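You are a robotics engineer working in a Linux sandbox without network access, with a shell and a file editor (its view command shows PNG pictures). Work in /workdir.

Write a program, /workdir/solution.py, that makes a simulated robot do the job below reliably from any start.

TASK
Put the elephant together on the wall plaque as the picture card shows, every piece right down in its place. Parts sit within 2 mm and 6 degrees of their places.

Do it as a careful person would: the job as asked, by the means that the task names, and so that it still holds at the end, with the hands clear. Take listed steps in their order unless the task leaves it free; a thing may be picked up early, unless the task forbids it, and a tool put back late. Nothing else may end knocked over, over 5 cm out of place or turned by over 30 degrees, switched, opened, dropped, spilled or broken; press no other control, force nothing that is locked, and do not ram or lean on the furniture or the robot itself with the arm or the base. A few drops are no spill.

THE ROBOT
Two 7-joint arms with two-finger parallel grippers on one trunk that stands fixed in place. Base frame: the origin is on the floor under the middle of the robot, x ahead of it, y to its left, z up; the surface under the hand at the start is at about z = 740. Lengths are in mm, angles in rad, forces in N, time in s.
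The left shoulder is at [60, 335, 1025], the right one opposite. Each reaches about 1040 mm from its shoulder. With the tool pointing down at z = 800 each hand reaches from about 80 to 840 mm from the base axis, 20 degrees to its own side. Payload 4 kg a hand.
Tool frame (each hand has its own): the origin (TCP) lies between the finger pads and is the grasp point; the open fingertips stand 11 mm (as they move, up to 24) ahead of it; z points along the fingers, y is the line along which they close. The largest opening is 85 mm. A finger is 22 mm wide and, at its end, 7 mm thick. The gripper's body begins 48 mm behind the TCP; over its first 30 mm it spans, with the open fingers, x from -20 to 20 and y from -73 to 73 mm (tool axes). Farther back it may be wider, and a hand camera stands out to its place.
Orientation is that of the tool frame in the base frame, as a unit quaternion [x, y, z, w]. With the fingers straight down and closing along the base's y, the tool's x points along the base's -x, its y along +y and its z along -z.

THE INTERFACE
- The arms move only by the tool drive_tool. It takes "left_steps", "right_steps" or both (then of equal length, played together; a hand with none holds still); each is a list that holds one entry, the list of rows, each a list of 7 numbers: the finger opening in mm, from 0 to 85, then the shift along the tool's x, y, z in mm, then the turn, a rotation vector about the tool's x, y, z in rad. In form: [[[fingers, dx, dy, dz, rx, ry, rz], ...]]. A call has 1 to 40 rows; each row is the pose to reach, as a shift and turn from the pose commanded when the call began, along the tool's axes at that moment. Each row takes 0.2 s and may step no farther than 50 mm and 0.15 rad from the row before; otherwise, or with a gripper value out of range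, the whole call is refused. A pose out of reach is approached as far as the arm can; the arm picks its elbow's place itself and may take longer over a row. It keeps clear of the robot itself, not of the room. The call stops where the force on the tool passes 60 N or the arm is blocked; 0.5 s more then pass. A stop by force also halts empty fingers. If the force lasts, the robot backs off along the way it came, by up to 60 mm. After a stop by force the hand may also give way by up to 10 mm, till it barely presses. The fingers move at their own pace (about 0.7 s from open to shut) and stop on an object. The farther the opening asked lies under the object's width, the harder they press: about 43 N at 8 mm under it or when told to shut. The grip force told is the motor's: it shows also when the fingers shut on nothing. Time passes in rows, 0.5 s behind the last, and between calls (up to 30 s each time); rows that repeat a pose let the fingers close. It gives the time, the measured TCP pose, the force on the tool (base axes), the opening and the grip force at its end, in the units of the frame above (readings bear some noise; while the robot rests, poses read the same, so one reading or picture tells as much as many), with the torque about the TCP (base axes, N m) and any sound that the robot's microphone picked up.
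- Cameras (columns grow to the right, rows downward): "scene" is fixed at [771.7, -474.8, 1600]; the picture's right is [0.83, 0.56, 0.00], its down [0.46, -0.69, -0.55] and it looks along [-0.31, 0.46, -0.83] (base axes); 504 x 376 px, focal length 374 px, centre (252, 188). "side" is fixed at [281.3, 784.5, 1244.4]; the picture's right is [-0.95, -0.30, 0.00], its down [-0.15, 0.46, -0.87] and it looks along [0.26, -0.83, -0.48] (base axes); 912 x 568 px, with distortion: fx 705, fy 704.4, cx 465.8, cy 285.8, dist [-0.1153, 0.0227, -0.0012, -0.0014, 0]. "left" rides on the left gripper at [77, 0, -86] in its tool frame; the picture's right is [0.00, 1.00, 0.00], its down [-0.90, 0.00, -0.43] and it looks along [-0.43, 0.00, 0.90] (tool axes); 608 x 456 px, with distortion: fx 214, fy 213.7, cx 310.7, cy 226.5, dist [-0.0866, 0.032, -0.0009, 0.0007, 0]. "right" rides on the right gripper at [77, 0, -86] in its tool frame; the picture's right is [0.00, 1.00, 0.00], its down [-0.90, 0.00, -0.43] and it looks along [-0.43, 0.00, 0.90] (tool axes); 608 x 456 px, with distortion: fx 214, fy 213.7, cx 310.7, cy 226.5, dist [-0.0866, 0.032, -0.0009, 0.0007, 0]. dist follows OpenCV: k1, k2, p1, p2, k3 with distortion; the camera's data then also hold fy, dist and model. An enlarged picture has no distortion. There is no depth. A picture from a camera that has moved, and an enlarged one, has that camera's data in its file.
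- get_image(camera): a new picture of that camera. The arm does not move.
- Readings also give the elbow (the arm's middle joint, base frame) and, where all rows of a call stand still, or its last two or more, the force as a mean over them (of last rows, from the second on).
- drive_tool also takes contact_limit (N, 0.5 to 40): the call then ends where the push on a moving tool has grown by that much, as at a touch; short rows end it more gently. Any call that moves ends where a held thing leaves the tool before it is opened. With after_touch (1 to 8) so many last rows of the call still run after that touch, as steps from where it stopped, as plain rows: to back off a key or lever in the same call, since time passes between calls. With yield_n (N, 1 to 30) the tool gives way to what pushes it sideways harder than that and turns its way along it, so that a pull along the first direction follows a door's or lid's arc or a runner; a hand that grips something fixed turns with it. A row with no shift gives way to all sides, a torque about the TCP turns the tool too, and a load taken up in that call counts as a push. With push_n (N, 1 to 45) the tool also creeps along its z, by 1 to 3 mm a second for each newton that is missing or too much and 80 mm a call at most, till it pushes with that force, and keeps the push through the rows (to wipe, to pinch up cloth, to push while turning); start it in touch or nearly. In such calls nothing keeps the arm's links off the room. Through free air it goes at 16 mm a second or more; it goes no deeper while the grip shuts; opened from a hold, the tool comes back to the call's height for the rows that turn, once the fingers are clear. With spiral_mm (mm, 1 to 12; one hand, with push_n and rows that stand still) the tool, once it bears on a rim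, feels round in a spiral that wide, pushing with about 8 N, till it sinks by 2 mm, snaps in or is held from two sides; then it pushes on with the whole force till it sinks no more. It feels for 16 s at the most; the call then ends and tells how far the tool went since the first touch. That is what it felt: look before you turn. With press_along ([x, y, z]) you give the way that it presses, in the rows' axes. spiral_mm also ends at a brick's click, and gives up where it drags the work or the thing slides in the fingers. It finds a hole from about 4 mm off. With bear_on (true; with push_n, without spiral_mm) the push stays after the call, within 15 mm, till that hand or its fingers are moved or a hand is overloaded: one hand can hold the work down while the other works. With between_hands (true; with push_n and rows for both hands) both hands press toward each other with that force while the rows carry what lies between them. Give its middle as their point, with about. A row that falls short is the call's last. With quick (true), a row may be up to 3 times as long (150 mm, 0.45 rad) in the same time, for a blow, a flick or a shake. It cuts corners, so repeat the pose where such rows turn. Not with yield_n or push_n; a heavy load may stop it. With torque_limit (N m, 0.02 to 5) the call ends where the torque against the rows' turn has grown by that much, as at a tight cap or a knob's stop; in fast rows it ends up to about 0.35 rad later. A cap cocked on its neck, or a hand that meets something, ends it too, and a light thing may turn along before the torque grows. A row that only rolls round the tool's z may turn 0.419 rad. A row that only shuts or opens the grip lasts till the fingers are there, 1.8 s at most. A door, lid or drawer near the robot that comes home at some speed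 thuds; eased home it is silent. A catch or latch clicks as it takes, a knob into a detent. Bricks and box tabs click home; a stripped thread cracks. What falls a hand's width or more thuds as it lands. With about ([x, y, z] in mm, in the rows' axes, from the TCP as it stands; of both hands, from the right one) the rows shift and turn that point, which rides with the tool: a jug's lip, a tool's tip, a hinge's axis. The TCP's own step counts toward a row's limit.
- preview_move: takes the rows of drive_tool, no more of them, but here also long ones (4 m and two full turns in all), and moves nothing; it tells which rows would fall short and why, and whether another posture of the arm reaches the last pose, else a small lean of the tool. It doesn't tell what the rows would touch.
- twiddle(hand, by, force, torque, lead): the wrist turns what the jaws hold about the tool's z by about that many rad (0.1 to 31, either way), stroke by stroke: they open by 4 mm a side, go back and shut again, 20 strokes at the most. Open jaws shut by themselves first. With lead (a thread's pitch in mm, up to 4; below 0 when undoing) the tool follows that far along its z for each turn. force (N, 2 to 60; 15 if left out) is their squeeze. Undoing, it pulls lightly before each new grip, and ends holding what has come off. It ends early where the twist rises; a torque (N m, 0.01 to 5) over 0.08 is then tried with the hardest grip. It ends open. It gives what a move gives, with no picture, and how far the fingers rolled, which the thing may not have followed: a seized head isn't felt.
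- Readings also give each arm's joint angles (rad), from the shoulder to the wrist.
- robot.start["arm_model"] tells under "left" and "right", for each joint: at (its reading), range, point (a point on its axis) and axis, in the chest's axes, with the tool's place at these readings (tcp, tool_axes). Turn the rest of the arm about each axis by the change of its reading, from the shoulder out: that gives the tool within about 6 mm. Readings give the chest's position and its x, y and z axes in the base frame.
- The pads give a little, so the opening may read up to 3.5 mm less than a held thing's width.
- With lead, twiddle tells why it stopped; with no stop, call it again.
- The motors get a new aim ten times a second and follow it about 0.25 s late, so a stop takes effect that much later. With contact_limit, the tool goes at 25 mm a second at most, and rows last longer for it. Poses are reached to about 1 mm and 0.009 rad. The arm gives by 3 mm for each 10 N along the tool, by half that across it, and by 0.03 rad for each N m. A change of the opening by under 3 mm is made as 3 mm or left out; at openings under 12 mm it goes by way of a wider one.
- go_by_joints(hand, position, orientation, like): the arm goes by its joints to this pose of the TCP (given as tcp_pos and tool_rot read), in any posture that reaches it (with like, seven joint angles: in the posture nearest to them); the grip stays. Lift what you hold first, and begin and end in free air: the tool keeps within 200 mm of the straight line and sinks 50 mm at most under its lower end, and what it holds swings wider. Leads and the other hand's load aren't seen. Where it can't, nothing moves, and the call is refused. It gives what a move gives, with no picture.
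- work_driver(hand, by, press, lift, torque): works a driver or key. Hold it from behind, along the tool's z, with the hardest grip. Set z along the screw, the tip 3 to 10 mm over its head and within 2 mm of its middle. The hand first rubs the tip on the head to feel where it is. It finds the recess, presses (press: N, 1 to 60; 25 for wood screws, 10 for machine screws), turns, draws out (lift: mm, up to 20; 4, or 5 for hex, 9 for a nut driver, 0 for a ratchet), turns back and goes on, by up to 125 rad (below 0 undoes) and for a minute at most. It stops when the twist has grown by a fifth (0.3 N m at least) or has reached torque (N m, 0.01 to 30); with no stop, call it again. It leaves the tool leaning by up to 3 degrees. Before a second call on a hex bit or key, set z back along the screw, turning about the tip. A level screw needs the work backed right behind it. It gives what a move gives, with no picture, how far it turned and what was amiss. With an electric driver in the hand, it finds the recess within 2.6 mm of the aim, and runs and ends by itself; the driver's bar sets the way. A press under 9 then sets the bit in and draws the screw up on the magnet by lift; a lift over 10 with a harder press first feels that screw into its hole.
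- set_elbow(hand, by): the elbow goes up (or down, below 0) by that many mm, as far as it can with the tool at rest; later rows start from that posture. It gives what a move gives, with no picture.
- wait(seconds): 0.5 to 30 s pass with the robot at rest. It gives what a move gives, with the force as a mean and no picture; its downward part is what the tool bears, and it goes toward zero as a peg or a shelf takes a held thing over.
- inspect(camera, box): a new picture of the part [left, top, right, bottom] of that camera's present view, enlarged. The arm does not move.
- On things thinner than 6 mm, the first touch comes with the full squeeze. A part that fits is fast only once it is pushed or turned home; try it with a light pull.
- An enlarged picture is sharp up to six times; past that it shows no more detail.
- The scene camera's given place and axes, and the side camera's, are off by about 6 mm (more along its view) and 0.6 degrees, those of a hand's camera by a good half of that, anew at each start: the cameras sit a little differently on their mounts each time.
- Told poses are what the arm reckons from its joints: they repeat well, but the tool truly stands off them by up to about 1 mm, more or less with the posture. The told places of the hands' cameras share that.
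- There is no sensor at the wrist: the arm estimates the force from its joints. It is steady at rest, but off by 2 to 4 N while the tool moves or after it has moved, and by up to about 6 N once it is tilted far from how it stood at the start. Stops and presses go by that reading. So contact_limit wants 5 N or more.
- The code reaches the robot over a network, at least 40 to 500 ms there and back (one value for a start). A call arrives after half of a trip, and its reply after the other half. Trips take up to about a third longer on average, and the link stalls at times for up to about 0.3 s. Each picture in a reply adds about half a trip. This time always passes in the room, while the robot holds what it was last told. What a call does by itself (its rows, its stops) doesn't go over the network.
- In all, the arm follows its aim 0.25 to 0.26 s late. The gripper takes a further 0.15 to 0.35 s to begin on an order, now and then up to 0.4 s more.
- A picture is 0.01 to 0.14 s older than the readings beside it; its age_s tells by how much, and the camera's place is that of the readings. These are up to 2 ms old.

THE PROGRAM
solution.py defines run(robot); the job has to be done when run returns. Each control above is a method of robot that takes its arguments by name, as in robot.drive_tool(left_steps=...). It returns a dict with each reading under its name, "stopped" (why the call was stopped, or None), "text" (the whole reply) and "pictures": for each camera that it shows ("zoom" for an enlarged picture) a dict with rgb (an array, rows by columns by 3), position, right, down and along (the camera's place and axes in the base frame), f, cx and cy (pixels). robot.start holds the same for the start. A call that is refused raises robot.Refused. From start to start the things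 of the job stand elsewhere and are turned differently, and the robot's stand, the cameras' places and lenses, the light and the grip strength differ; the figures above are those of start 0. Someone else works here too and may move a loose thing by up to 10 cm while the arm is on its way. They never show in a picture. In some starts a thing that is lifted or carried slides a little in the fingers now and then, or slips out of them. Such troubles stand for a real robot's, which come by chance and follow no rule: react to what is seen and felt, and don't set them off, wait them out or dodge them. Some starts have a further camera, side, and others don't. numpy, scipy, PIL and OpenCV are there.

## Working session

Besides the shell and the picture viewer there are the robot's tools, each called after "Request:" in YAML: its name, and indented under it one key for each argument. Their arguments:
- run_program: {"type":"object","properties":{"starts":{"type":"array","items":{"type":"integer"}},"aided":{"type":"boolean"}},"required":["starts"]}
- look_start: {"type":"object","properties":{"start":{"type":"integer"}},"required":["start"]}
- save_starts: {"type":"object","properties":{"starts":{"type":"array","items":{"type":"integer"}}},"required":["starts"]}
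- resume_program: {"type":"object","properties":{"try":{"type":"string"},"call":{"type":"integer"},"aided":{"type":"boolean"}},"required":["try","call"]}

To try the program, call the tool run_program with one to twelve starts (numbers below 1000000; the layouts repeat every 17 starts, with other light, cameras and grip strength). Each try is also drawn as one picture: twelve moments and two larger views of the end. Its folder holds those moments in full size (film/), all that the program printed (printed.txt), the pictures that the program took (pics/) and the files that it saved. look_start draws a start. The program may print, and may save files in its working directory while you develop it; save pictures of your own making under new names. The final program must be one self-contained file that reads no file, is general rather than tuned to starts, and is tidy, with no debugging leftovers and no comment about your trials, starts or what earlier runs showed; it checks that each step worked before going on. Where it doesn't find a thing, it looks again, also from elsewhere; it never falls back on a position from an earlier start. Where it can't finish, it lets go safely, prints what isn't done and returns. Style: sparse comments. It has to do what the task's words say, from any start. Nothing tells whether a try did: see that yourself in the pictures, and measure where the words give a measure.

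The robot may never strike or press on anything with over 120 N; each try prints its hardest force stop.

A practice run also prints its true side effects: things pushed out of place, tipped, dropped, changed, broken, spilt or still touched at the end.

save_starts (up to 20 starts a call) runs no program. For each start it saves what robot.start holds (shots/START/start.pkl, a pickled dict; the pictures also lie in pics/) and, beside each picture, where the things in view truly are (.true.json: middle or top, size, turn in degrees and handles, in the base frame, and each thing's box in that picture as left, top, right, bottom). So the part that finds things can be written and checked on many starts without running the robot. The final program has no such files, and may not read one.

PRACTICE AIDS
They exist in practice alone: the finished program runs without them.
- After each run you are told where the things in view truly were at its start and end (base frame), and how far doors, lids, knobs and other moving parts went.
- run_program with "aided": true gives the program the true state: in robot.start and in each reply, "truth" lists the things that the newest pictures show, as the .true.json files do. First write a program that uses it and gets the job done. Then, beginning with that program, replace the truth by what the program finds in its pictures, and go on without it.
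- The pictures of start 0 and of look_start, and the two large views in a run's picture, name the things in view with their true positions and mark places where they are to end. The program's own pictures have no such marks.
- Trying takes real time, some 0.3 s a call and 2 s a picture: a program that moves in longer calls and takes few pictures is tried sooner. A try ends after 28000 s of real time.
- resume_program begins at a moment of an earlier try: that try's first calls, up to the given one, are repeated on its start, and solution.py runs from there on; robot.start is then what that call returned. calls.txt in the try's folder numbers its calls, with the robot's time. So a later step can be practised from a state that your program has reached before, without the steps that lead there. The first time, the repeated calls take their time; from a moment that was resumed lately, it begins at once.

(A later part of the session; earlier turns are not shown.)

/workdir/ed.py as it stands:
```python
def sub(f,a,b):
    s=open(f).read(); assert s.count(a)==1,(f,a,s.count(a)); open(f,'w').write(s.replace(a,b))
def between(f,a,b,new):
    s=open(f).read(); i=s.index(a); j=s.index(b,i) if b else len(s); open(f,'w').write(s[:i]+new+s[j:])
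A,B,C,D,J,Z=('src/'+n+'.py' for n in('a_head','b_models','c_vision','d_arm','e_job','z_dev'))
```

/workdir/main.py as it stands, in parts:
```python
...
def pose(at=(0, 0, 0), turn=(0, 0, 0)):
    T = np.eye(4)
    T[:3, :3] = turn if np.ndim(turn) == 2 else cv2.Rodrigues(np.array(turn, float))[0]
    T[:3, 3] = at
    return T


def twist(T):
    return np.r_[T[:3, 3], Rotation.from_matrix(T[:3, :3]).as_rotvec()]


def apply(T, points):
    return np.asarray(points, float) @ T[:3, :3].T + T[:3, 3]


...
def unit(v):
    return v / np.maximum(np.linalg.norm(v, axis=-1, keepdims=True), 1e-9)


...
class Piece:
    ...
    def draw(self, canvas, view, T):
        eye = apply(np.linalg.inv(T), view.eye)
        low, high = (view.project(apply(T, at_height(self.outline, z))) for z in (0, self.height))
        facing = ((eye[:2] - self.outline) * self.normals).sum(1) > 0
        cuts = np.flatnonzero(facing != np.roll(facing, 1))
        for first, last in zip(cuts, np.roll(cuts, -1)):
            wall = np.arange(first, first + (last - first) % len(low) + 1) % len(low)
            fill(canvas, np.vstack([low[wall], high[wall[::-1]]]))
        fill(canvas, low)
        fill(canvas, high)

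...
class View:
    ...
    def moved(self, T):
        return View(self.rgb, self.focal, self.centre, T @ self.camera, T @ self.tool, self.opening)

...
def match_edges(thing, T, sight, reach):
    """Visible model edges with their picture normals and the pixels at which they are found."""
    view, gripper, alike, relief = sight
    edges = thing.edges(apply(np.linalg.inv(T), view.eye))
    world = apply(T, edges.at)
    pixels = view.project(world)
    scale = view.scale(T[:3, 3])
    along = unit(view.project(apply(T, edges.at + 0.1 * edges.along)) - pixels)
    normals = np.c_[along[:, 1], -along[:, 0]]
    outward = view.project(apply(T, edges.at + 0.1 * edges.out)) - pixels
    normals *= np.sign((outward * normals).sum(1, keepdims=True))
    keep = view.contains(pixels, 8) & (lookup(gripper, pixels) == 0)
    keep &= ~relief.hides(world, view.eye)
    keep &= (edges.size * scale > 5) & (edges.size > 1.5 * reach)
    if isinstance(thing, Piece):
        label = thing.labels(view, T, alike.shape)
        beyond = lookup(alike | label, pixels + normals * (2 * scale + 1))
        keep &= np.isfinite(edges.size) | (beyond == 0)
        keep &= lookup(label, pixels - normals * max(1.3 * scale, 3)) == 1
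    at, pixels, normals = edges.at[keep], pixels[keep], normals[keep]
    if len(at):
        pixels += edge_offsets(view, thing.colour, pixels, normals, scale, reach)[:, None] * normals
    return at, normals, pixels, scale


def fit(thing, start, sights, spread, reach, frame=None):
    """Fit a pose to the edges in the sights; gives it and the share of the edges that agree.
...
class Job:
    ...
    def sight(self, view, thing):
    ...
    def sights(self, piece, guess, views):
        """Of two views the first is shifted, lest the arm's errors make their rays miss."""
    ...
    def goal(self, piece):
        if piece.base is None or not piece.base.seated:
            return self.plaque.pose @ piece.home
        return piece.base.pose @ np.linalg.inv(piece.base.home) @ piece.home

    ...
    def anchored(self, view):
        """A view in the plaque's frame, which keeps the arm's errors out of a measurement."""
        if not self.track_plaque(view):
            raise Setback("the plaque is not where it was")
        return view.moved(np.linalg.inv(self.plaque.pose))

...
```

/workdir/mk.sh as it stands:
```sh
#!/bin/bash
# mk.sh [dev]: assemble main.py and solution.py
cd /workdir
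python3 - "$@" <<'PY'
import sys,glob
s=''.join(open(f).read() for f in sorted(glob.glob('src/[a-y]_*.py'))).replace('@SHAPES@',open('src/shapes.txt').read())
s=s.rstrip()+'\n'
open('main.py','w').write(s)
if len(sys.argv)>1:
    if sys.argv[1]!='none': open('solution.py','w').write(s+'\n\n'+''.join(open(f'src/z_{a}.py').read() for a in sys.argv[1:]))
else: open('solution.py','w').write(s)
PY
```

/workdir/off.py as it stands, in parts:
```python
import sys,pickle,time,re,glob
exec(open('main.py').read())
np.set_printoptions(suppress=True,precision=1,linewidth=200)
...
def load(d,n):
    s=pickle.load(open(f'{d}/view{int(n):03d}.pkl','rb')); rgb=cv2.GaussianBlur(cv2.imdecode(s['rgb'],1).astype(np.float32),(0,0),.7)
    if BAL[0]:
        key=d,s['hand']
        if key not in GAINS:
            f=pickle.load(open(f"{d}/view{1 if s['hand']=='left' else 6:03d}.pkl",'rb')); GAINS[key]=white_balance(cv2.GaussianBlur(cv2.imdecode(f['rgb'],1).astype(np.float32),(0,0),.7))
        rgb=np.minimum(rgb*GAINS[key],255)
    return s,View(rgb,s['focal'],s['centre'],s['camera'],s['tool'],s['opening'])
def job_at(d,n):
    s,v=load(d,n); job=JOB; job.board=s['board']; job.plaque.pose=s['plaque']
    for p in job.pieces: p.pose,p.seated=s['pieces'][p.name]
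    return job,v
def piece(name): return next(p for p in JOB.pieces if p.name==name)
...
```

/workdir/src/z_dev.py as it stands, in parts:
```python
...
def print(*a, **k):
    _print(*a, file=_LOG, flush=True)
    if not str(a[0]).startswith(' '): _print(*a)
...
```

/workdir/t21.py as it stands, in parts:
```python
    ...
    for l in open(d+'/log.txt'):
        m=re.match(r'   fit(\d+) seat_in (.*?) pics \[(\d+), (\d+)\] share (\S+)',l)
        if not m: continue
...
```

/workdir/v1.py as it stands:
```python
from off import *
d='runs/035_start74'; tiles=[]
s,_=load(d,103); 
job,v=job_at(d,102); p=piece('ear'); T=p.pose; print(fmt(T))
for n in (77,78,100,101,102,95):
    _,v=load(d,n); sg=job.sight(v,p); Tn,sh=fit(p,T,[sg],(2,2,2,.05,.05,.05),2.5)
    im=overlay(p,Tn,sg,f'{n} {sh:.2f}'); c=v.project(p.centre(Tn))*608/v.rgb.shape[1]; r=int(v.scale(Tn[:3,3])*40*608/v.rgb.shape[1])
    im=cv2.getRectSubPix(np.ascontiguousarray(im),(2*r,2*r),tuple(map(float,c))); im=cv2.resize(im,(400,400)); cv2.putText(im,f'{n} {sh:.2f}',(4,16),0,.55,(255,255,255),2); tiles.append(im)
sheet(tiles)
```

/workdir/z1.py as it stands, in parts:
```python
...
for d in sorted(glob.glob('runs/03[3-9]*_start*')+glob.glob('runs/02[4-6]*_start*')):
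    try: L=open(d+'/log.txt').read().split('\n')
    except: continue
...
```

View /workdir/v/ov.png

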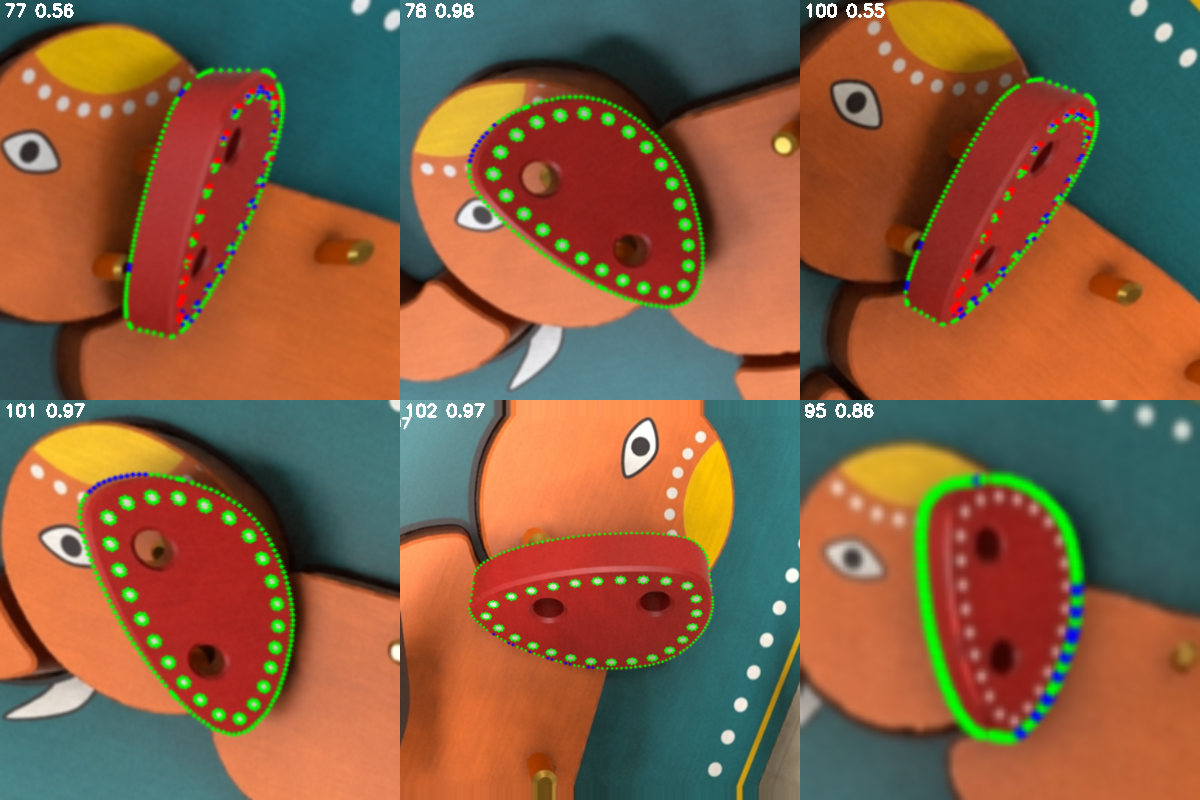

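```bash
cd /workdir && cp main.py old.py && cat > e6.py <<'EOF'
from ed import *
sub(C,"""    edges = thing.edges(apply(np.linalg.inv(T), view.eye))
""","""    eye = apply(np.linalg.inv(T), view.eye)
    edges = thing.edges(eye)
""")
sub(C,"""    keep &= (edges.size * scale > 5) & (edges.size > 1.5 * reach)
""","""    keep &= (edges.size * scale * max(unit(eye)[2], 0.1) > 4.3) & (edges.size > 1.5 * reach)
""")
EOF
python3 e6.py && ./mk.sh dev && python3 v1.py >/dev/null && cat > t24.py <<'EOF'
# replay two-view resting_pose / seat fits: share and pose with two builds
import sys
res={}
for build in ('old.py','main.py'):
    G={}; exec(open('off.py').read().replace("'main.py'",repr(build)),G); globals().update({k:v for k,v in G.items() if not k.startswith('__')})
    for d in sys.argv[1:]:
        for l in open(d+'/log.txt'):
            m=re.match(r'   fit(\d+) seat_in (.*?) pics \[(\d+), (\d+)\] share (\S+)',l)
            if not m: continue
            _,v1=load(d,m[3]); job,v2=job_at(d,m[4]); p=piece(m[2])
            vs=[job.anchored(v) for v in (v1,v2)]; vs=[v.moved(job.plaque.pose) for v in vs]; goal=job.goal(p)
            T,share=fit(p,goal,job.sights(p,goal,vs),(0.8,0.8,0.6,1e-4,1e-4,0.03),2.0)
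            res.setdefault(m[2],{}).setdefault(build,[]).append(np.r_[share,twist(np.linalg.inv(job.plaque.pose@p.home)@T)[:3]])
np.set_printoptions(precision=2)
for k,v in res.items():
    a,b=np.array(v['old.py']),np.array(v['main.py']); print(k,len(a),'share',np.percentile(a[:,0],[0,20,50]),np.percentile(b[:,0],[0,20,50]),'moved',np.abs(a-b)[:,1:].max(0))
EOF
python3 t24.py runs/035_start{63,68,69,70,74,76} ; python3 - <<'EOF'
from off import *
d='runs/035_start74'
job,v=job_at(d,102); p=piece('ear'); T=p.pose
for n in (77,78,100,101,102,95):
    _,v=load(d,n); print(n,round(fit(p,T,[job.sight(v,p)],(2,2,2,.05,.05,.05),2.5)[1],2),end='; ')
EOF
```

```text
tail 14 share [0.79 0.88 0.98] [0.79 0.88 0.98] moved [0. 0. 0.]
trunk 12 share [0.83 0.9  0.91] [0.83 0.9  0.91] moved [0. 0. 0.]
head 6 share [0.93 0.94 0.96] [0.93 0.94 0.96] moved [0. 0. 0.]
body 6 share [0.97 0.98 1.  ] [0.97 0.98 1.  ] moved [0. 0. 0.]
front leg 12 share [0.8  0.94 0.97] [0.8  0.94 0.97] moved [0. 0. 0.]
hind leg 12 share [0.85 0.92 0.96] [0.85 0.92 0.96] moved [0. 0. 0.]
ear 12 share [0.67 0.7  0.78] [0.67 0.7  0.78] moved [0.04 0.06 0.38]
saddle cloth 6 share [0.99 1.   1.  ] [0.99 1.   1.  ] moved [0. 0. 0.]
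mirror boss 12 share [0.93 1.   1.  ] [0.93 1.   1.  ] moved [0. 0. 0.]
77 0.91; 78 0.98; 100 0.89; 101 0.97; 102 0.97; 95 0.86; 
```

Request:
run_program:
  starts: [80,81,84,86,87,89,90,91,92,93,94,95]
  aided: true

```text
start 80: the program ran to its end; ended at 782 s after 406 calls; force stops 0; side effects: none; picture: runs/036_start80/film.png
truly, at the start (base frame, mm): body piece middle [553.0, 244.0, 762.0], turned 167.0 degrees; head piece middle [542.0, -190.0, 762.0], turned -38.0 degrees; trunk piece middle [604.0, -292.0, 756.0], turned -65.0 degrees; front leg piece middle [653.0, 324.0, 756.0], turned 164.0 degrees; hind leg piece middle [660.0, -212.0, 756.0], turned -124.0 degrees; tail piece middle [676.0, 173.0, 756.0], turned -125.0 degrees; ear piece middle [774.0, 216.0, 753.0], turned 170.0 degrees; saddle cloth piece middle [728.0, -335.0, 753.0], turned -3.0 degrees; mirror boss middle [757.0, -273.0, 757.0], turned -102.0 degrees; wall plaque middle [640.0, -10.0, 754.0], turned -90.0 degrees; cream project board middle [690.0, -10.0, 744.0], turned -90.0 degrees
truly, at the end (base frame, mm): body piece middle [656.0, -31.0, 768.0], turned -90.0 degrees; head piece middle [669.0, 39.0, 768.0], turned -90.0 degrees; trunk piece middle [670.0, 80.0, 762.0], turned -90.0 degrees; front leg piece middle [601.0, 2.0, 762.0], turned -90.0 degrees; hind leg piece middle [602.0, -71.0, 762.0], turned -90.0 degrees; tail piece middle [643.0, -96.0, 762.0], turned -90.0 degrees; ear piece middle [665.0, 23.0, 776.0], turned -90.0 degrees; saddle cloth piece middle [660.0, -35.0, 776.0], turned -90.0 degrees; mirror boss middle [654.0, -35.0, 780.0], turned -107.0 degrees
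tail: it slipped out of the fingers; looking again
trunk: it slipped out of the fingers; looking again
head: it slipped out of the fingers; looking again
mirror boss: it is not where it was; looking again
The elephant is together.
calls 406 pics 138 cpu 61.735960903

start 81: the program ran to its end; ended at 462 s after 294 calls; force stops 0; side effects: none; picture: runs/036_start81/film.png
truly, at the start (base frame, mm): body piece middle [498.0, 247.0, 762.0], turned 92.0 degrees; head piece middle [500.0, -136.0, 762.0], turned -39.0 degrees; trunk piece middle [520.0, -285.0, 756.0], turned -143.0 degrees; front leg piece middle [610.0, 336.0, 756.0], turned -10.0 degrees; hind leg piece middle [615.0, -146.0, 756.0], turned 50.0 degrees; tail piece middle [633.0, 261.0, 756.0], turned -84.0 degrees; ear piece middle [739.0, 289.0, 753.0], turned 81.0 degrees; saddle cloth piece middle [611.0, -244.0, 753.0], turned 120.0 degrees; mirror boss middle [663.0, -326.0, 750.0], turned -175.0 degrees; wall plaque middle [590.0, 40.0, 754.0], turned -90.0 degrees; cream project board middle [640.0, 40.0, 744.0], turned -90.0 degrees
truly, at the end (base frame, mm): body piece middle [606.0, 20.0, 768.0], turned -90.0 degrees; head piece middle [619.0, 90.0, 768.0], turned -91.0 degrees; trunk piece middle [620.0, 130.0, 762.0], turned -90.0 degrees; front leg piece middle [552.0, 51.0, 762.0], turned -90.0 degrees; hind leg piece middle [552.0, -21.0, 762.0], turned -90.0 degrees; tail piece middle [592.0, -46.0, 762.0], turned -90.0 degrees; ear piece middle [615.0, 73.0, 776.0], turned -90.0 degrees; saddle cloth piece middle [610.0, 16.0, 776.0], turned -90.0 degrees; mirror boss middle [605.0, 16.0, 780.0], turned 160.0 degrees
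The elephant is together.
calls 294 pics 101 cpu 29.208009791

start 84: the program ran to its end; ended at 472 s after 282 calls; force stops 0; side effects: none; picture: runs/036_start84/film.png
truly, at the start (base frame, mm): body piece middle [522.0, 314.0, 762.0], turned 16.0 degrees; head piece middle [530.0, -150.0, 762.0], turned -140.0 degrees; trunk piece middle [493.0, -305.0, 756.0], turned -155.0 degrees; front leg piece middle [610.0, 336.0, 756.0], turned -10.0 degrees; hind leg piece middle [615.0, -146.0, 756.0], turned 50.0 degrees; tail piece middle [626.0, 223.0, 756.0], turned -125.0 degrees; ear piece middle [724.0, 263.0, 753.0], turned 71.0 degrees; saddle cloth piece middle [634.0, -235.0, 753.0], turned -55.0 degrees; mirror boss middle [741.0, -196.0, 757.0], turned 50.0 degrees; wall plaque middle [590.0, 40.0, 754.0], turned -90.0 degrees; cream project board middle [640.0, 40.0, 744.0], turned -90.0 degrees
truly, at the end (base frame, mm): body piece middle [607.0, 19.0, 768.0], turned -90.0 degrees; head piece middle [619.0, 90.0, 768.0], turned -90.0 degrees; trunk piece middle [620.0, 131.0, 762.0], turned -90.0 degrees; front leg piece middle [551.0, 52.0, 762.0], turned -90.0 degrees; hind leg piece middle [552.0, -21.0, 762.0], turned -90.0 degrees; tail piece middle [592.0, -46.0, 762.0], turned -90.0 degrees; ear piece middle [616.0, 74.0, 776.0], turned -90.0 degrees; saddle cloth piece middle [609.0, 15.0, 776.0], turned -90.0 degrees; mirror boss middle [604.0, 16.0, 780.0], turned 51.0 degrees
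The elephant is together.
calls 282 pics 101 cpu 32.562174346

start 86: the program ran to its end; ended at 437 s after 276 calls; force stops 0; side effects: none; picture: runs/036_start86/film.png
truly, at the start (base frame, mm): body piece middle [489.0, 318.0, 762.0], turned 108.0 degrees; head piece middle [523.0, -143.0, 762.0], turned 11.0 degrees; trunk piece middle [499.0, -291.0, 756.0], turned -80.0 degrees; front leg piece middle [610.0, 336.0, 756.0], turned -10.0 degrees; hind leg piece middle [657.0, -164.0, 756.0], turned -148.0 degrees; tail piece middle [667.0, 259.0, 756.0], turned -2.0 degrees; ear piece middle [744.0, 300.0, 753.0], turned -171.0 degrees; saddle cloth piece middle [621.0, -284.0, 753.0], turned -34.0 degrees; mirror boss middle [728.0, -195.0, 757.0], turned -54.0 degrees; wall plaque middle [590.0, 40.0, 754.0], turned -90.0 degrees; cream project board middle [640.0, 40.0, 744.0], turned -90.0 degrees
truly, at the end (base frame, mm): body piece middle [607.0, 19.0, 768.0], turned -90.0 degrees; head piece middle [619.0, 89.0, 768.0], turned -90.0 degrees; trunk piece middle [620.0, 130.0, 762.0], turned -90.0 degrees; front leg piece middle [551.0, 51.0, 762.0], turned -90.0 degrees; hind leg piece middle [552.0, -21.0, 762.0], turned -90.0 degrees; tail piece middle [593.0, -46.0, 762.0], turned -90.0 degrees; ear piece middle [615.0, 73.0, 776.0], turned -90.0 degrees; saddle cloth piece middle [610.0, 15.0, 776.0], turned -90.0 degrees; mirror boss middle [604.0, 15.0, 780.0], turned -54.0 degrees
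The elephant is together.
calls 276 pics 96 cpu 25.055257271

start 87: the program ran to its end; ended at 542 s after 315 calls; force stops 0; side effects: none; picture: runs/036_start87/film.png
truly, at the start (base frame, mm): body piece middle [485.0, 335.0, 762.0], turned 125.0 degrees; head piece middle [519.0, -81.0, 762.0], turned -96.0 degrees; trunk piece middle [479.0, -258.0, 755.0], turned 109.0 degrees; front leg piece middle [610.0, 386.0, 756.0], turned -10.0 degrees; hind leg piece middle [596.0, -76.0, 756.0], turned -178.0 degrees; tail piece middle [617.0, 303.0, 756.0], turned -89.0 degrees; ear piece middle [723.0, 329.0, 753.0], turned 139.0 degrees; saddle cloth piece middle [677.0, -203.0, 753.0], turned -132.0 degrees; mirror boss middle [558.0, -233.0, 757.0], turned -93.0 degrees; wall plaque middle [590.0, 90.0, 754.0], turned -90.0 degrees; cream project board middle [640.0, 90.0, 744.0], turned -90.0 degrees
truly, at the end (base frame, mm): body piece middle [607.0, 69.0, 768.0], turned -90.0 degrees; head piece middle [619.0, 139.0, 768.0], turned -90.0 degrees; trunk piece middle [620.0, 180.0, 762.0], turned -90.0 degrees; front leg piece middle [552.0, 102.0, 762.0], turned -90.0 degrees; hind leg piece middle [552.0, 30.0, 762.0], turned -90.0 degrees; tail piece middle [592.0, 4.0, 762.0], turned -90.0 degrees; ear piece middle [615.0, 123.0, 776.0], turned -90.0 degrees; saddle cloth piece middle [609.0, 65.0, 776.0], turned -90.0 degrees; mirror boss middle [604.0, 66.0, 780.0], turned -93.0 degrees
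body: it slipped out of the fingers; looking again
front leg: it is not where it was; looking again
The elephant is together.
calls 315 pics 110 cpu 33.555918008

start 89: the program ran to its end; ended at 538 s after 341 calls; force stops 0; side effects: none; picture: runs/036_start89/film.png
truly, at the start (base frame, mm): body piece middle [518.0, 392.0, 762.0], turned -127.0 degrees; head piece middle [463.0, -119.0, 759.0], turned 84.0 degrees; trunk piece middle [516.0, -194.0, 756.0], turned 114.0 degrees; front leg piece middle [610.0, 436.0, 756.0], turned -10.0 degrees; hind leg piece middle [615.0, -46.0, 756.0], turned 50.0 degrees; tail piece middle [626.0, 323.0, 756.0], turned -125.0 degrees; ear piece middle [762.0, 364.0, 753.0], turned -127.0 degrees; saddle cloth piece middle [653.0, -206.0, 752.0], turned 105.0 degrees; mirror boss middle [776.0, -137.0, 757.0], turned -73.0 degrees; wall plaque middle [590.0, 140.0, 754.0], turned -90.0 degrees; cream project board middle [640.0, 140.0, 744.0], turned -90.0 degrees
truly, at the end (base frame, mm): body piece middle [605.0, 120.0, 768.0], turned -89.0 degrees; head piece middle [617.0, 191.0, 768.0], turned -90.0 degrees; trunk piece middle [616.0, 231.0, 762.0], turned -89.0 degrees; front leg piece middle [550.0, 151.0, 762.0], turned -89.0 degrees; hind leg piece middle [551.0, 80.0, 762.0], turned -89.0 degrees; tail piece middle [591.0, 55.0, 762.0], turned -90.0 degrees; ear piece middle [613.0, 175.0, 776.0], turned -90.0 degrees; saddle cloth piece middle [608.0, 117.0, 776.0], turned -89.0 degrees; mirror boss middle [603.0, 116.0, 780.0], turned -74.0 degrees; wall plaque middle [588.0, 141.0, 754.0], turned -89.0 degrees
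saddle cloth: it is not where it was; looking again
saddle cloth: it slipped out of the fingers; looking again
saddle cloth: it slipped out of the fingers; looking again
The elephant is together.
calls 341 pics 116 cpu 32.18704401

start 90: the program ran to its end; ended at 423 s after 276 calls; force stops 0; side effects: none; picture: runs/036_start90/film.png
truly, at the start (base frame, mm): body piece middle [518.0, 316.0, 762.0], turned 130.0 degrees; head piece middle [500.0, -135.0, 762.0], turned -69.0 degrees; trunk piece middle [496.0, -277.0, 756.0], turned 98.0 degrees; front leg piece middle [610.0, 336.0, 756.0], turned -10.0 degrees; hind leg piece middle [615.0, -146.0, 756.0], turned 50.0 degrees; tail piece middle [654.0, 216.0, 756.0], turned 92.0 degrees; ear piece middle [741.0, 290.0, 753.0], turned -80.0 degrees; saddle cloth piece middle [668.0, -236.0, 753.0], turned -59.0 degrees; mirror boss middle [764.0, -209.0, 757.0], turned 157.0 degrees; wall plaque middle [590.0, 40.0, 754.0], turned -90.0 degrees; cream project board middle [640.0, 40.0, 744.0], turned -90.0 degrees
truly, at the end (base frame, mm): body piece middle [607.0, 20.0, 768.0], turned -90.0 degrees; head piece middle [619.0, 90.0, 768.0], turned -90.0 degrees; trunk piece middle [620.0, 130.0, 762.0], turned -90.0 degrees; front leg piece middle [551.0, 51.0, 762.0], turned -90.0 degrees; hind leg piece middle [553.0, -20.0, 762.0], turned -90.0 degrees; tail piece middle [593.0, -46.0, 762.0], turned -90.0 degrees; ear piece middle [615.0, 74.0, 776.0], turned -90.0 degrees; saddle cloth piece middle [610.0, 16.0, 776.0], turned -90.0 degrees; mirror boss middle [605.0, 16.0, 780.0], turned 157.0 degrees
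The elephant is together.
calls 276 pics 96 cpu 23.163696354

start 91: the program ran to its end; ended at 451 s after 289 calls; force stops 0; side effects: none; picture: runs/036_start91/film.png
truly, at the start (base frame, mm): body piece middle [568.0, 185.0, 762.0], turned -30.0 degrees; head piece middle [516.0, -196.0, 760.0], turned -67.0 degrees; trunk piece middle [582.0, -324.0, 756.0], turned 123.0 degrees; front leg piece middle [660.0, 286.0, 756.0], turned -10.0 degrees; hind leg piece middle [650.0, -178.0, 756.0], turned -97.0 degrees; tail piece middle [750.0, 161.0, 756.0], turned -146.0 degrees; ear piece middle [771.0, 246.0, 753.0], turned -148.0 degrees; saddle cloth piece middle [684.0, -285.0, 753.0], turned -55.0 degrees; mirror boss middle [808.0, -281.0, 757.0], turned 107.0 degrees; wall plaque middle [640.0, -10.0, 754.0], turned -90.0 degrees; cream project board middle [690.0, -10.0, 744.0], turned -90.0 degrees
truly, at the end (base frame, mm): body piece middle [656.0, -31.0, 768.0], turned -90.0 degrees; head piece middle [670.0, 39.0, 768.0], turned -90.0 degrees; trunk piece middle [670.0, 80.0, 762.0], turned -90.0 degrees; front leg piece middle [602.0, 2.0, 762.0], turned -90.0 degrees; hind leg piece middle [602.0, -70.0, 762.0], turned -90.0 degrees; tail piece middle [643.0, -96.0, 762.0], turned -90.0 degrees; ear piece middle [666.0, 23.0, 776.0], turned -90.0 degrees; saddle cloth piece middle [660.0, -35.0, 776.0], turned -90.0 degrees; mirror boss middle [654.0, -34.0, 780.0], turned 107.0 degrees
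The elephant is together.
calls 289 pics 101 cpu 24.675952294

start 92: the program ran to its end; ended at 627 s after 339 calls; force stops 0; side effects: none; picture: runs/036_start92/film.png
truly, at the start (base frame, mm): body piece middle [502.0, 355.0, 762.0], turned -11.0 degrees; head piece middle [506.0, -96.0, 762.0], turned 133.0 degrees; trunk piece middle [511.0, -207.0, 756.0], turned -57.0 degrees; front leg piece middle [610.0, 386.0, 756.0], turned -10.0 degrees; hind leg piece middle [647.0, -77.0, 756.0], turned -91.0 degrees; tail piece middle [626.0, 273.0, 756.0], turned -125.0 degrees; ear piece middle [727.0, 350.0, 753.0], turned 175.0 degrees; saddle cloth piece middle [634.0, -185.0, 753.0], turned -55.0 degrees; mirror boss middle [703.0, -201.0, 757.0], turned -65.0 degrees; wall plaque middle [590.0, 90.0, 754.0], turned -90.0 degrees; cream project board middle [640.0, 90.0, 744.0], turned -90.0 degrees
truly, at the end (base frame, mm): body piece middle [607.0, 69.0, 768.0], turned -90.0 degrees; head piece middle [620.0, 140.0, 768.0], turned -90.0 degrees; trunk piece middle [619.0, 180.0, 762.0], turned -90.0 degrees; front leg piece middle [552.0, 101.0, 762.0], turned -90.0 degrees; hind leg piece middle [552.0, 30.0, 762.0], turned -90.0 degrees; tail piece middle [593.0, 3.0, 762.0], turned -91.0 degrees; ear piece middle [616.0, 123.0, 776.0], turned -90.0 degrees; saddle cloth piece middle [610.0, 65.0, 776.0], turned -90.0 degrees; mirror boss middle [604.0, 65.0, 780.0], turned -65.0 degrees
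hind leg: it slipped out of the fingers; looking again
The elephant is together.
calls 339 pics 115 cpu 52.426313731

start 93: the program ran to its end; ended at 486 s after 318 calls; force stops 0; side effects: none; picture: runs/036_start93/film.png
truly, at the start (base frame, mm): body piece middle [501.0, 242.0, 762.0], turned -27.0 degrees; head piece middle [530.0, -150.0, 762.0], turned -140.0 degrees; trunk piece middle [551.0, -302.0, 756.0], turned -153.0 degrees; front leg piece middle [610.0, 336.0, 756.0], turned -10.0 degrees; hind leg piece middle [640.0, -156.0, 756.0], turned 100.0 degrees; tail piece middle [640.0, 243.0, 756.0], turned -57.0 degrees; ear piece middle [739.0, 256.0, 753.0], turned -73.0 degrees; saddle cloth piece middle [715.0, -249.0, 753.0], turned -75.0 degrees; mirror boss middle [451.0, -146.0, 750.0], turned 85.0 degrees; wall plaque middle [590.0, 40.0, 754.0], turned -90.0 degrees; cream project board middle [640.0, 40.0, 744.0], turned -90.0 degrees
truly, at the end (base frame, mm): body piece middle [607.0, 19.0, 768.0], turned -90.0 degrees; head piece middle [619.0, 89.0, 768.0], turned -90.0 degrees; trunk piece middle [620.0, 130.0, 762.0], turned -90.0 degrees; front leg piece middle [552.0, 51.0, 762.0], turned -90.0 degrees; hind leg piece middle [553.0, -21.0, 762.0], turned -90.0 degrees; tail piece middle [593.0, -47.0, 762.0], turned -90.0 degrees; ear piece middle [615.0, 73.0, 776.0], turned -90.0 degrees; saddle cloth piece middle [610.0, 15.0, 776.0], turned -90.0 degrees; mirror boss middle [605.0, 15.0, 780.0], turned 27.0 degrees
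body: it slipped out of the fingers; looking again
The elephant is together.
calls 318 pics 108 cpu 33.53968395

start 94: the program ran to its end; ended at 488 s after 279 calls; force stops 0; side effects: none; picture: runs/036_start94/film.png
truly, at the start (base frame, mm): body piece middle [522.0, 291.0, 762.0], turned 103.0 degrees; head piece middle [510.0, -169.0, 762.0], turned -176.0 degrees; trunk piece middle [517.0, -264.0, 756.0], turned 112.0 degrees; front leg piece middle [597.0, 375.0, 756.0], turned 26.0 degrees; hind leg piece middle [615.0, -146.0, 756.0], turned 50.0 degrees; tail piece middle [626.0, 223.0, 756.0], turned -125.0 degrees; ear piece middle [739.0, 307.0, 753.0], turned -6.0 degrees; saddle cloth piece middle [659.0, -291.0, 753.0], turned -135.0 degrees; mirror boss middle [653.0, -211.0, 757.0], turned 111.0 degrees; wall plaque middle [590.0, 40.0, 754.0], turned -90.0 degrees; cream project board middle [640.0, 40.0, 744.0], turned -90.0 degrees
truly, at the end (base frame, mm): body piece middle [607.0, 19.0, 768.0], turned -90.0 degrees; head piece middle [619.0, 89.0, 768.0], turned -90.0 degrees; trunk piece middle [619.0, 130.0, 762.0], turned -90.0 degrees; front leg piece middle [551.0, 51.0, 762.0], turned -90.0 degrees; hind leg piece middle [552.0, -20.0, 762.0], turned -90.0 degrees; tail piece middle [592.0, -46.0, 762.0], turned -90.0 degrees; ear piece middle [615.0, 73.0, 776.0], turned -90.0 degrees; saddle cloth piece middle [610.0, 15.0, 776.0], turned -90.0 degrees; mirror boss middle [604.0, 15.0, 780.0], turned 111.0 degrees
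The elephant is together.
calls 279 pics 97 cpu 25.847489811

start 95: the program ran to its end; ended at 481 s after 308 calls; force stops 0; side effects: none; picture: runs/036_start95/film.png
truly, at the start (base frame, mm): body piece middle [463.0, 235.0, 760.0], turned -47.0 degrees; head piece middle [485.0, -144.0, 762.0], turned -44.0 degrees; trunk piece middle [490.0, -308.0, 754.0], turned 144.0 degrees; front leg piece middle [610.0, 336.0, 756.0], turned -10.0 degrees; hind leg piece middle [658.0, -177.0, 756.0], turned 127.0 degrees; tail piece middle [626.0, 223.0, 756.0], turned -125.0 degrees; ear piece middle [702.0, 271.0, 753.0], turned -119.0 degrees; saddle cloth piece middle [669.0, -253.0, 753.0], turned 5.0 degrees; mirror boss middle [773.0, -232.0, 757.0], turned -125.0 degrees; wall plaque middle [590.0, 40.0, 754.0], turned -90.0 degrees; cream project board middle [640.0, 40.0, 744.0], turned -90.0 degrees
truly, at the end (base frame, mm): body piece middle [607.0, 19.0, 768.0], turned -90.0 degrees; head piece middle [620.0, 90.0, 768.0], turned -90.0 degrees; trunk piece middle [620.0, 130.0, 762.0], turned -90.0 degrees; front leg piece middle [552.0, 51.0, 762.0], turned -90.0 degrees; hind leg piece middle [552.0, -21.0, 762.0], turned -90.0 degrees; tail piece middle [593.0, -47.0, 762.0], turned -90.0 degrees; ear piece middle [616.0, 74.0, 776.0], turned -90.0 degrees; saddle cloth piece middle [610.0, 16.0, 776.0], turned -90.0 degrees; mirror boss middle [604.0, 16.0, 780.0], turned -121.0 degrees
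saddle cloth: it slipped out of the fingers; looking again
saddle cloth: it slipped out of the fingers; looking again
The elephant is together.
calls 308 pics 106 cpu 30.130532957
```

```bash
cd /workdir && grep -n -E "best_fit plaque|^[a-z]|^ plan" runs/036_start89/log.txt | awk '/plan/{print $1,$3,$4,$5; next} /best_fit/{n++; if(n%4==0) print $1,$10,$11,$12,$13,$14,$15; next} {print}' | cut -c1-70 | tail -42
```

```text
270: [589. 141.1 760.4] yaw -89.3 tilt
276: head left cost
282: head left cost
307: [588.9 141.4 760.2] yaw -89.3 tilt
320: [589.2 141.5 760.4] yaw -89.3 tilt
323: body left cost
328: body left cost
351: [589. 141.5 760.2] yaw -89.3 tilt
363: [589.2 141.8 760.4] yaw -89.3 tilt
366: front leg left
372: front leg left
395: [588.9 141.3 760. ] yaw -89.3
408: [589.1 141.6 759.9] yaw -89.3 tilt
411: hind leg right
418: hind leg right
443: [588.6 140.8 760. ] yaw -89.4
456: [588.5 140.8 760.2] yaw -89.4 tilt
462: ear left cost
468: ear left cost
491: [589.1 141.4 760.3] yaw -89.3 tilt
503: [589.2 141.3 760.4] yaw -89.3 tilt
509: saddle cloth right
515: saddle cloth right
522:saddle cloth: it is not where it was; looking again
573: saddle cloth right
578: saddle cloth right
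592:saddle cloth: it slipped out of the fingers; looking again
599: [589.1 141.8 760.1] yaw -89.3 tilt
639: saddle cloth right
645: saddle cloth right
659:saddle cloth: it slipped out of the fingers; looking again
726: saddle cloth right
732: saddle cloth right
748: [588.4 140.8 760.5] yaw -89.4 tilt
764: [588.6 140.9 760.4] yaw -89.4 tilt
771: mirror boss right
776: mirror boss right
792: [588.5 141.1 760.4] yaw -89.5 tilt
808: [588.4 141. 760.2] yaw -89.5 tilt
819: [589.2 141.9 760.1] yaw -89.3 tilt
827: [589.2 141.6 759.8] yaw -89.3 tilt
846:calls 341 pics 116 cpu 32.18704401
```

```bash
cd /workdir && sed -n '1,272p' runs/036_start89/log.txt | grep -E "plaque|^ plan|^  c.*(lower|press|let_go|centre|stopped)" | sed 's/j567 \[[^]]*\]//; s/\] \[[^]]*\] w[0-9.]*/]/; s/ d \[.*//' | awk '!/best_fit/ || ++n%2' | cut -c1-135 | tail -38
```

```text
   fit9 calibrate plaque pics [6] share 0.99 -> [590.9 140.9 758.9] yaw -89.8 tilt 0.1
   fit10 calibrate plaque pics [7] share 0.99 -> [590.5 140.8 758.8] yaw -89.7 tilt 0.2
  c18 t29.0 left lower<calibrate n7 [6.0] at [550.2 190.8 784.5] miss [-0.5  0.   9.2]  o16/16.0 F[-1.2, -0.7, 2.3] stopped in row 6 (l
 calibrate left mount [ 77.17   0.86 -87.46] [ 0.01 -0.22  0.06] offset [0. 0. 0.] plaque [590.8 140.8 760.1] yaw -89.9 tilt 0.0 cpu 0.
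   fit11 calibrate plaque pics [8] share 0.99 -> [586.4 140.4 758.6] yaw -89.9 tilt 0.5
   fit12 calibrate plaque pics [9] share 0.99 -> [588.8 136.7 758.1] yaw -89.9 tilt 0.4
   fit13 calibrate plaque pics [10] share 0.99 -> [586.8 142.5 759.2] yaw -89.8 tilt 0.4
   fit14 calibrate plaque pics [11] share 0.99 -> [590.9 144.  758.9] yaw -89.9 tilt 0.6
  c32 t60.0 right lower<calibrate n6 [6.0] at [534.9  35.4 784.3] miss [-0.1  0.1  7.6]  o16/16.5 F[-0.4, 0.2, 1.6] stopped in row 6 (r
 calibrate right mount [ 76.4    1.79 -87.37] [-0.22  0.32  0.32] offset [0.   0.   0.01] plaque [590.8 140.8 760.1] yaw -89.9 tilt 0.0
   fit15 best_fit plaque pics [12] share 0.99 -> [590.8 140.8 759.6] yaw -89.9 tilt 0.2
 plan tail left cost 1.4 gcost 0 w 13.6 open 36 pitch 0 target [595.  50. 786.] cpu 0.1
 plan tail left cost 1.4 gcost 0 w 13.6 open 36 pitch 0 target [595.  50. 786.] cpu 0.0
  c50 t98.2 left lower<take n7 [7.0] at [625.2 319.1 781.3] miss [ 0.3 -0.1  0.2]  o36/35.5 F[-1.5, -0.1, -0.4]
   fit113 best_fit plaque pics [18] share 0.98 -> [590.6 140.8 760.3] yaw -89.9 tilt 0.2
  c57 t108.6 left lower<insert n9 [10.0] at [594.7  50.4 797.4] miss [0.1 0.2 0.7]  o5/13.2 F[0.9, -0.3, 0.1]
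   fit116 best_fit plaque pics [20] share 0.96 -> [590.6 140.7 760.4] yaw -90.0 tilt 0.2
  c61 t112.2 left lower<insert n5 [7.0] at [595.2  49.9 787.2] miss [ 0.7 -0.3  3.4]  o5/13.2 F[-0.7, 0.6, 1.5] stopped in row 5 (left 
  c62 t113.6 left set_fingers<let_go n3  at [594.2  50.4 787.3] miss [-1.   0.5  0.1]  o20/19.5 F[-0.9, 0.3, 2.3]
   fit119 best_fit plaque pics [22] share 0.98 -> [590.4 140.8 760.4] yaw -89.9 tilt 0.2
   fit121 best_fit plaque pics [23] share 1.00 -> [590.6 140.5 760.4] yaw -89.9 tilt 0.2
 plan trunk left cost 1.9 gcost 0 w 16.4 open 38 pitch 0 target [627. 242. 787.] cpu 0.0
 plan trunk left cost 1.9 gcost 0 w 16.4 open 38 pitch 0 target [627. 242. 787.] cpu 0.0
  c73 t129.3 left lower<take n7 [7.0] at [ 513.9 -207.   781.3] miss [-0.5  0.7  0.3]  o38/38.8 F[0.8, -1.2, -0.4]
   fit139 best_fit plaque pics [27] share 0.94 -> [590.6 140.8 759.8] yaw -89.9 tilt 0.1
  c81 t142.6 left lower<insert n9 [10.0] at [629.  242.6 797.8] miss [ 0.6 -0.2 -0.3]  o7/16.0 F[-0.1, 1.0, -0.1]
   fit142 best_fit plaque pics [29] share 0.86 -> [590.8 140.4 760.1] yaw -89.9 tilt 0.2
  c85 t146.1 left lower<insert n5 [7.0] at [628.8 242.4 790.8] miss [0.1 0.  5.2]  o7/16.0 F[-0.2, -0.2, 1.0] stopped in row 5 (left ha
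  c86 t149.0 left press<insert n12 [15] at [629.2 242.3 790.5] miss [ 0.4 -0.1 -0.3]  o7/16.0 F[-3.0, 0.1, 13.6]
  c87 t150.6 left press<insert n5 [3] at [628.9 242.4 790.6] miss [-0.   0.  -0.1]  o7/16.0 F[2.0, -1.4, 3.0]
  c89 t152.7 left lower<insert n1 [10.0] at [628.4 242.6 797.3] miss [-0.3  0.2 -1.3]  o7/16.0 F[-0.4, -1.0, 0.0]
   fit145 best_fit plaque pics [31] share 0.85 -> [588.9 141.1 760.2] yaw -89.3 tilt 0.2
  c93 t156.1 left lower<insert n5 [7.0] at [626.  243.5 790.5] miss [-0.   0.1  4.8]  o7/16.0 F[-1.6, -1.4, 1.8] stopped in row 5 (left
  c94 t159.0 left press<insert n12 [15] at [627.1 243.3 790.3] miss [ 1.1 -0.2 -0.2]  o7/16.0 F[-6.1, -0.8, 13.4]
  c95 t160.6 left press<insert n5 [3] at [626.7 243.4 790.4] miss [ 0.4 -0.  -0. ]  o7/16.0 F[-2.9, -2.8, 3.1]
  c96 t162.1 left set_fingers<let_go n3  at [625.7 243.9 789.3] miss [-0.7  0.5 -1.1]  o22/22.5 F[0.2, 0.2, 1.7]
   fit148 best_fit plaque pics [33] share 0.91 -> [589.  141.3 760. ] yaw -89.3 tilt 0.2
   fit150 best_fit plaque pics [34] share 0.99 -> [589.  141.1 760.4] yaw -89.3 tilt 0.1
```

```bash
cd /workdir && cat mk.sh && ./mk.sh && wc solution.py && awk 'length>100' solution.py | head && ls runs | tail -5
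```

```text
#!/bin/bash
# mk.sh [dev]: assemble main.py and solution.py
cd /workdir
python3 - "$@" <<'PY'
import sys,glob
s=''.join(open(f).read() for f in sorted(glob.glob('src/[a-y]_*.py'))).replace('@SHAPES@',open('src/shapes.txt').read())
s=s.rstrip()+'\n'
open('main.py','w').write(s)
if len(sys.argv)>1:
    if sys.argv[1]!='none': open('solution.py','w').write(s+'\n\n'+''.join(open(f'src/z_{a}.py').read() for a in sys.argv[1:]))
else: open('solution.py','w').write(s)
PY
 1689  9460 82290 solution.py
036_start91
036_start92
036_start93
036_start94
036_start95
```

```bash
cd /workdir && cat src/a_head.py | cut -c1-140 | head -150
```

```text
"""Put the elephant together on the wall plaque.

The hand cameras fit the known shapes of the plaque and the pieces to the pictures. Each piece
is gripped so that the fingers are free where it lies and where it goes, measured again in the
hand, lowered by touch and checked after it is let go. A piece that cannot go straight to its
place is first set down on the board. Poses are 4 x 4 matrices; lengths are in mm.
"""
import contextlib
import functools
import itertools
import math
from collections import Counter, namedtuple

import cv2
import numpy as np
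from scipy.ndimage import gaussian_filter1d, minimum_filter1d
from scipy.optimize import least_squares
from scipy.spatial.transform import Rotation

# Outlines and paint of the finished elephant: x,y from the middle of the plaque's face.
@SHAPES@
TABLE_Z = 740.0
PLAQUE_SIZE = np.array([250.0, 180.0])
BOARD_Z, BOARD_X, BOARD_Y = -12.0, (-340, 340), (-115, 215)  # from the plaque's face
BOARD_THICKNESS = 8.0
BOARD_TINT = (1, 0.935, 0.825)  # red, green and blue as the colour tests expect them
CARD_FOOT, CARD_SLOPE, CARD_MARGIN = 228.0, 1.73, 70.0
RIM_WIDTH, CHAMFER, PEG_HEIGHT = 2.2, 1.0, 10.5
DOT_RING = 13.5  # green dots round the socket of the boss
CARRY_HEIGHT = 33.0
LEAN = 1.03  # how far the hand can lean close over the board
SETTLING_ROWS = 3
EASY_POSTURE = [-0.3, 0.4, -0.3, 1.6, 0.2, 1.2, 2.3]  # elbow up, no joint near its end

CAMERA_AT = np.array([77.0, 0.0, -86.3])
CAMERA_AXES = np.array([[0, 1, 0], [-0.9026, 0, -0.4305], [-0.4305, 0, 0.9026]]).T
WRIST_LENGTH, WRIST_REACH = 309.5, 720.0
GOOD_FIT, SURE_FIT = 0.6, 0.87
ATTEMPTS, ROUNDS = 10, 3
UP = np.array([0.0, 0.0, 1.0])
RECTANGLE = np.array([(-1, -1), (1, -1), (1, 1), (-1, 1)]) / 2


# ---------------------------------------------------------------- geometry

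def pose(at=(0, 0, 0), turn=(0, 0, 0)):
    T = np.eye(4)
    T[:3, :3] = turn if np.ndim(turn) == 2 else cv2.Rodrigues(np.array(turn, float))[0]
    T[:3, 3] = at
    return T


def twist(T):
    return np.r_[T[:3, 3], Rotation.from_matrix(T[:3, :3]).as_rotvec()]


def apply(T, points):
    return np.asarray(points, float) @ T[:3, :3].T + T[:3, 3]


def lifted(T, height):
    return pose(height * UP) @ T


def tilt(T):
    return math.acos(np.clip(T[2, 2], -1, 1))


def unit(v):
    return v / np.maximum(np.linalg.norm(v, axis=-1, keepdims=True), 1e-9)


def at_height(xy, z):
    return np.column_stack([xy, np.broadcast_to(z, len(xy))])


def grid(xs, ys, zs):
    return np.array(list(itertools.product(xs, ys, zs)), float)


def points(name):
    return np.array([pair.split(",") for pair in SHAPES[name].split()], float)


def circle(centre, radius, count=48):
    angle = np.arange(count) * 2 * math.pi / count
    return np.add(centre, radius * np.c_[np.cos(angle), np.sin(angle)])


def patch(point, radius):
    return at_height(circle(point[:2], radius, 24), point[2])


def ring(polygon, spacing=1.0):
    """Evenly spaced points round a polygon, with their outward normals."""
    closed = np.vstack([polygon, polygon[:1]])
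    run = np.r_[0, np.cumsum(np.linalg.norm(np.diff(closed, axis=0), axis=1))]
    steps = np.linspace(0, run[-1], max(8, round(run[-1] / spacing)), endpoint=False)
    xy = np.c_[np.interp(steps, run, closed[:, 0]), np.interp(steps, run, closed[:, 1])]
    along = unit(np.roll(xy, -1, 0) - np.roll(xy, 1, 0))
    return xy, np.c_[along[:, 1], -along[:, 0]]


def depth_in(polygon, xy):
    contour = polygon.astype(np.float32)
    return np.array([cv2.pointPolygonTest(contour, (float(x), float(y)), True) for x, y in xy])


def fill(canvas, pixels, value=1):
    corners = np.round(np.clip(pixels, -2e4, 2e4) * 8).astype(np.int32)
    cv2.fillPoly(canvas, [corners], value, shift=3)


def lookup(canvas, pixels):
    column, row = np.round(pixels).astype(int).T
    return canvas[row.clip(0, canvas.shape[0] - 1), column.clip(0, canvas.shape[1] - 1)]


def tool_pose(at, yaw, lean=(0, 0, 0)):
    return pose(at, lean) @ pose(turn=yaw * UP) @ np.diag([-1.0, 1.0, -1.0, 1.0])


def yaw_and_lean(T):
    lean = unit(np.array([T[1, 2], -T[0, 2], 0])) * (math.pi - tilt(T))
    x = pose(turn=-lean)[:3, :3] @ T[:3, 0]
    return math.atan2(-x[1], -x[0]), lean


def fingertip(opening):
    """How far the fingertips stand ahead of the TCP; the linkage swings them."""
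    return math.sqrt(57.5 ** 2 - (opening / 2 - 5.5) ** 2) - 33


FINGER = np.vstack([grid(np.linspace(-half, half, 5), np.linspace(0.5, thick, 3), [-back])
                    for back, half, thick in ((0, 11, 7), (7, 11, 11), (18, 11, 15), (28, 14, 20),
                                              (38, 16, 24))])
HAND = np.vstack([at_height(circle((0, 0), 48, 12), -85), at_height(circle((0, 0), 50, 12), -250),
                  grid((55, 77, 100), (-24, 0, 24), (-72, -110)), grid([95], (-45, 45), [-185])])


def finger_points(opening, side):
    return (FINGER + [0, opening / 2, fingertip(opening)]) * [1, side, 1]


@functools.lru_cache(512)
def gripper_points(opening):
    finger = finger_points(opening, 1)
    knuckle = np.array([0, 73 - 23 * max(1 - opening / 85, 0) ** 1.5, -48])
    joints = [finger[-1] * (0, 1, 1), knuckle, knuckle - 10 * UP, (0, 48, -85)]
    links = np.vstack([np.linspace(a, b, 5)[1:] for a, b in zip(joints, joints[1:])])
```

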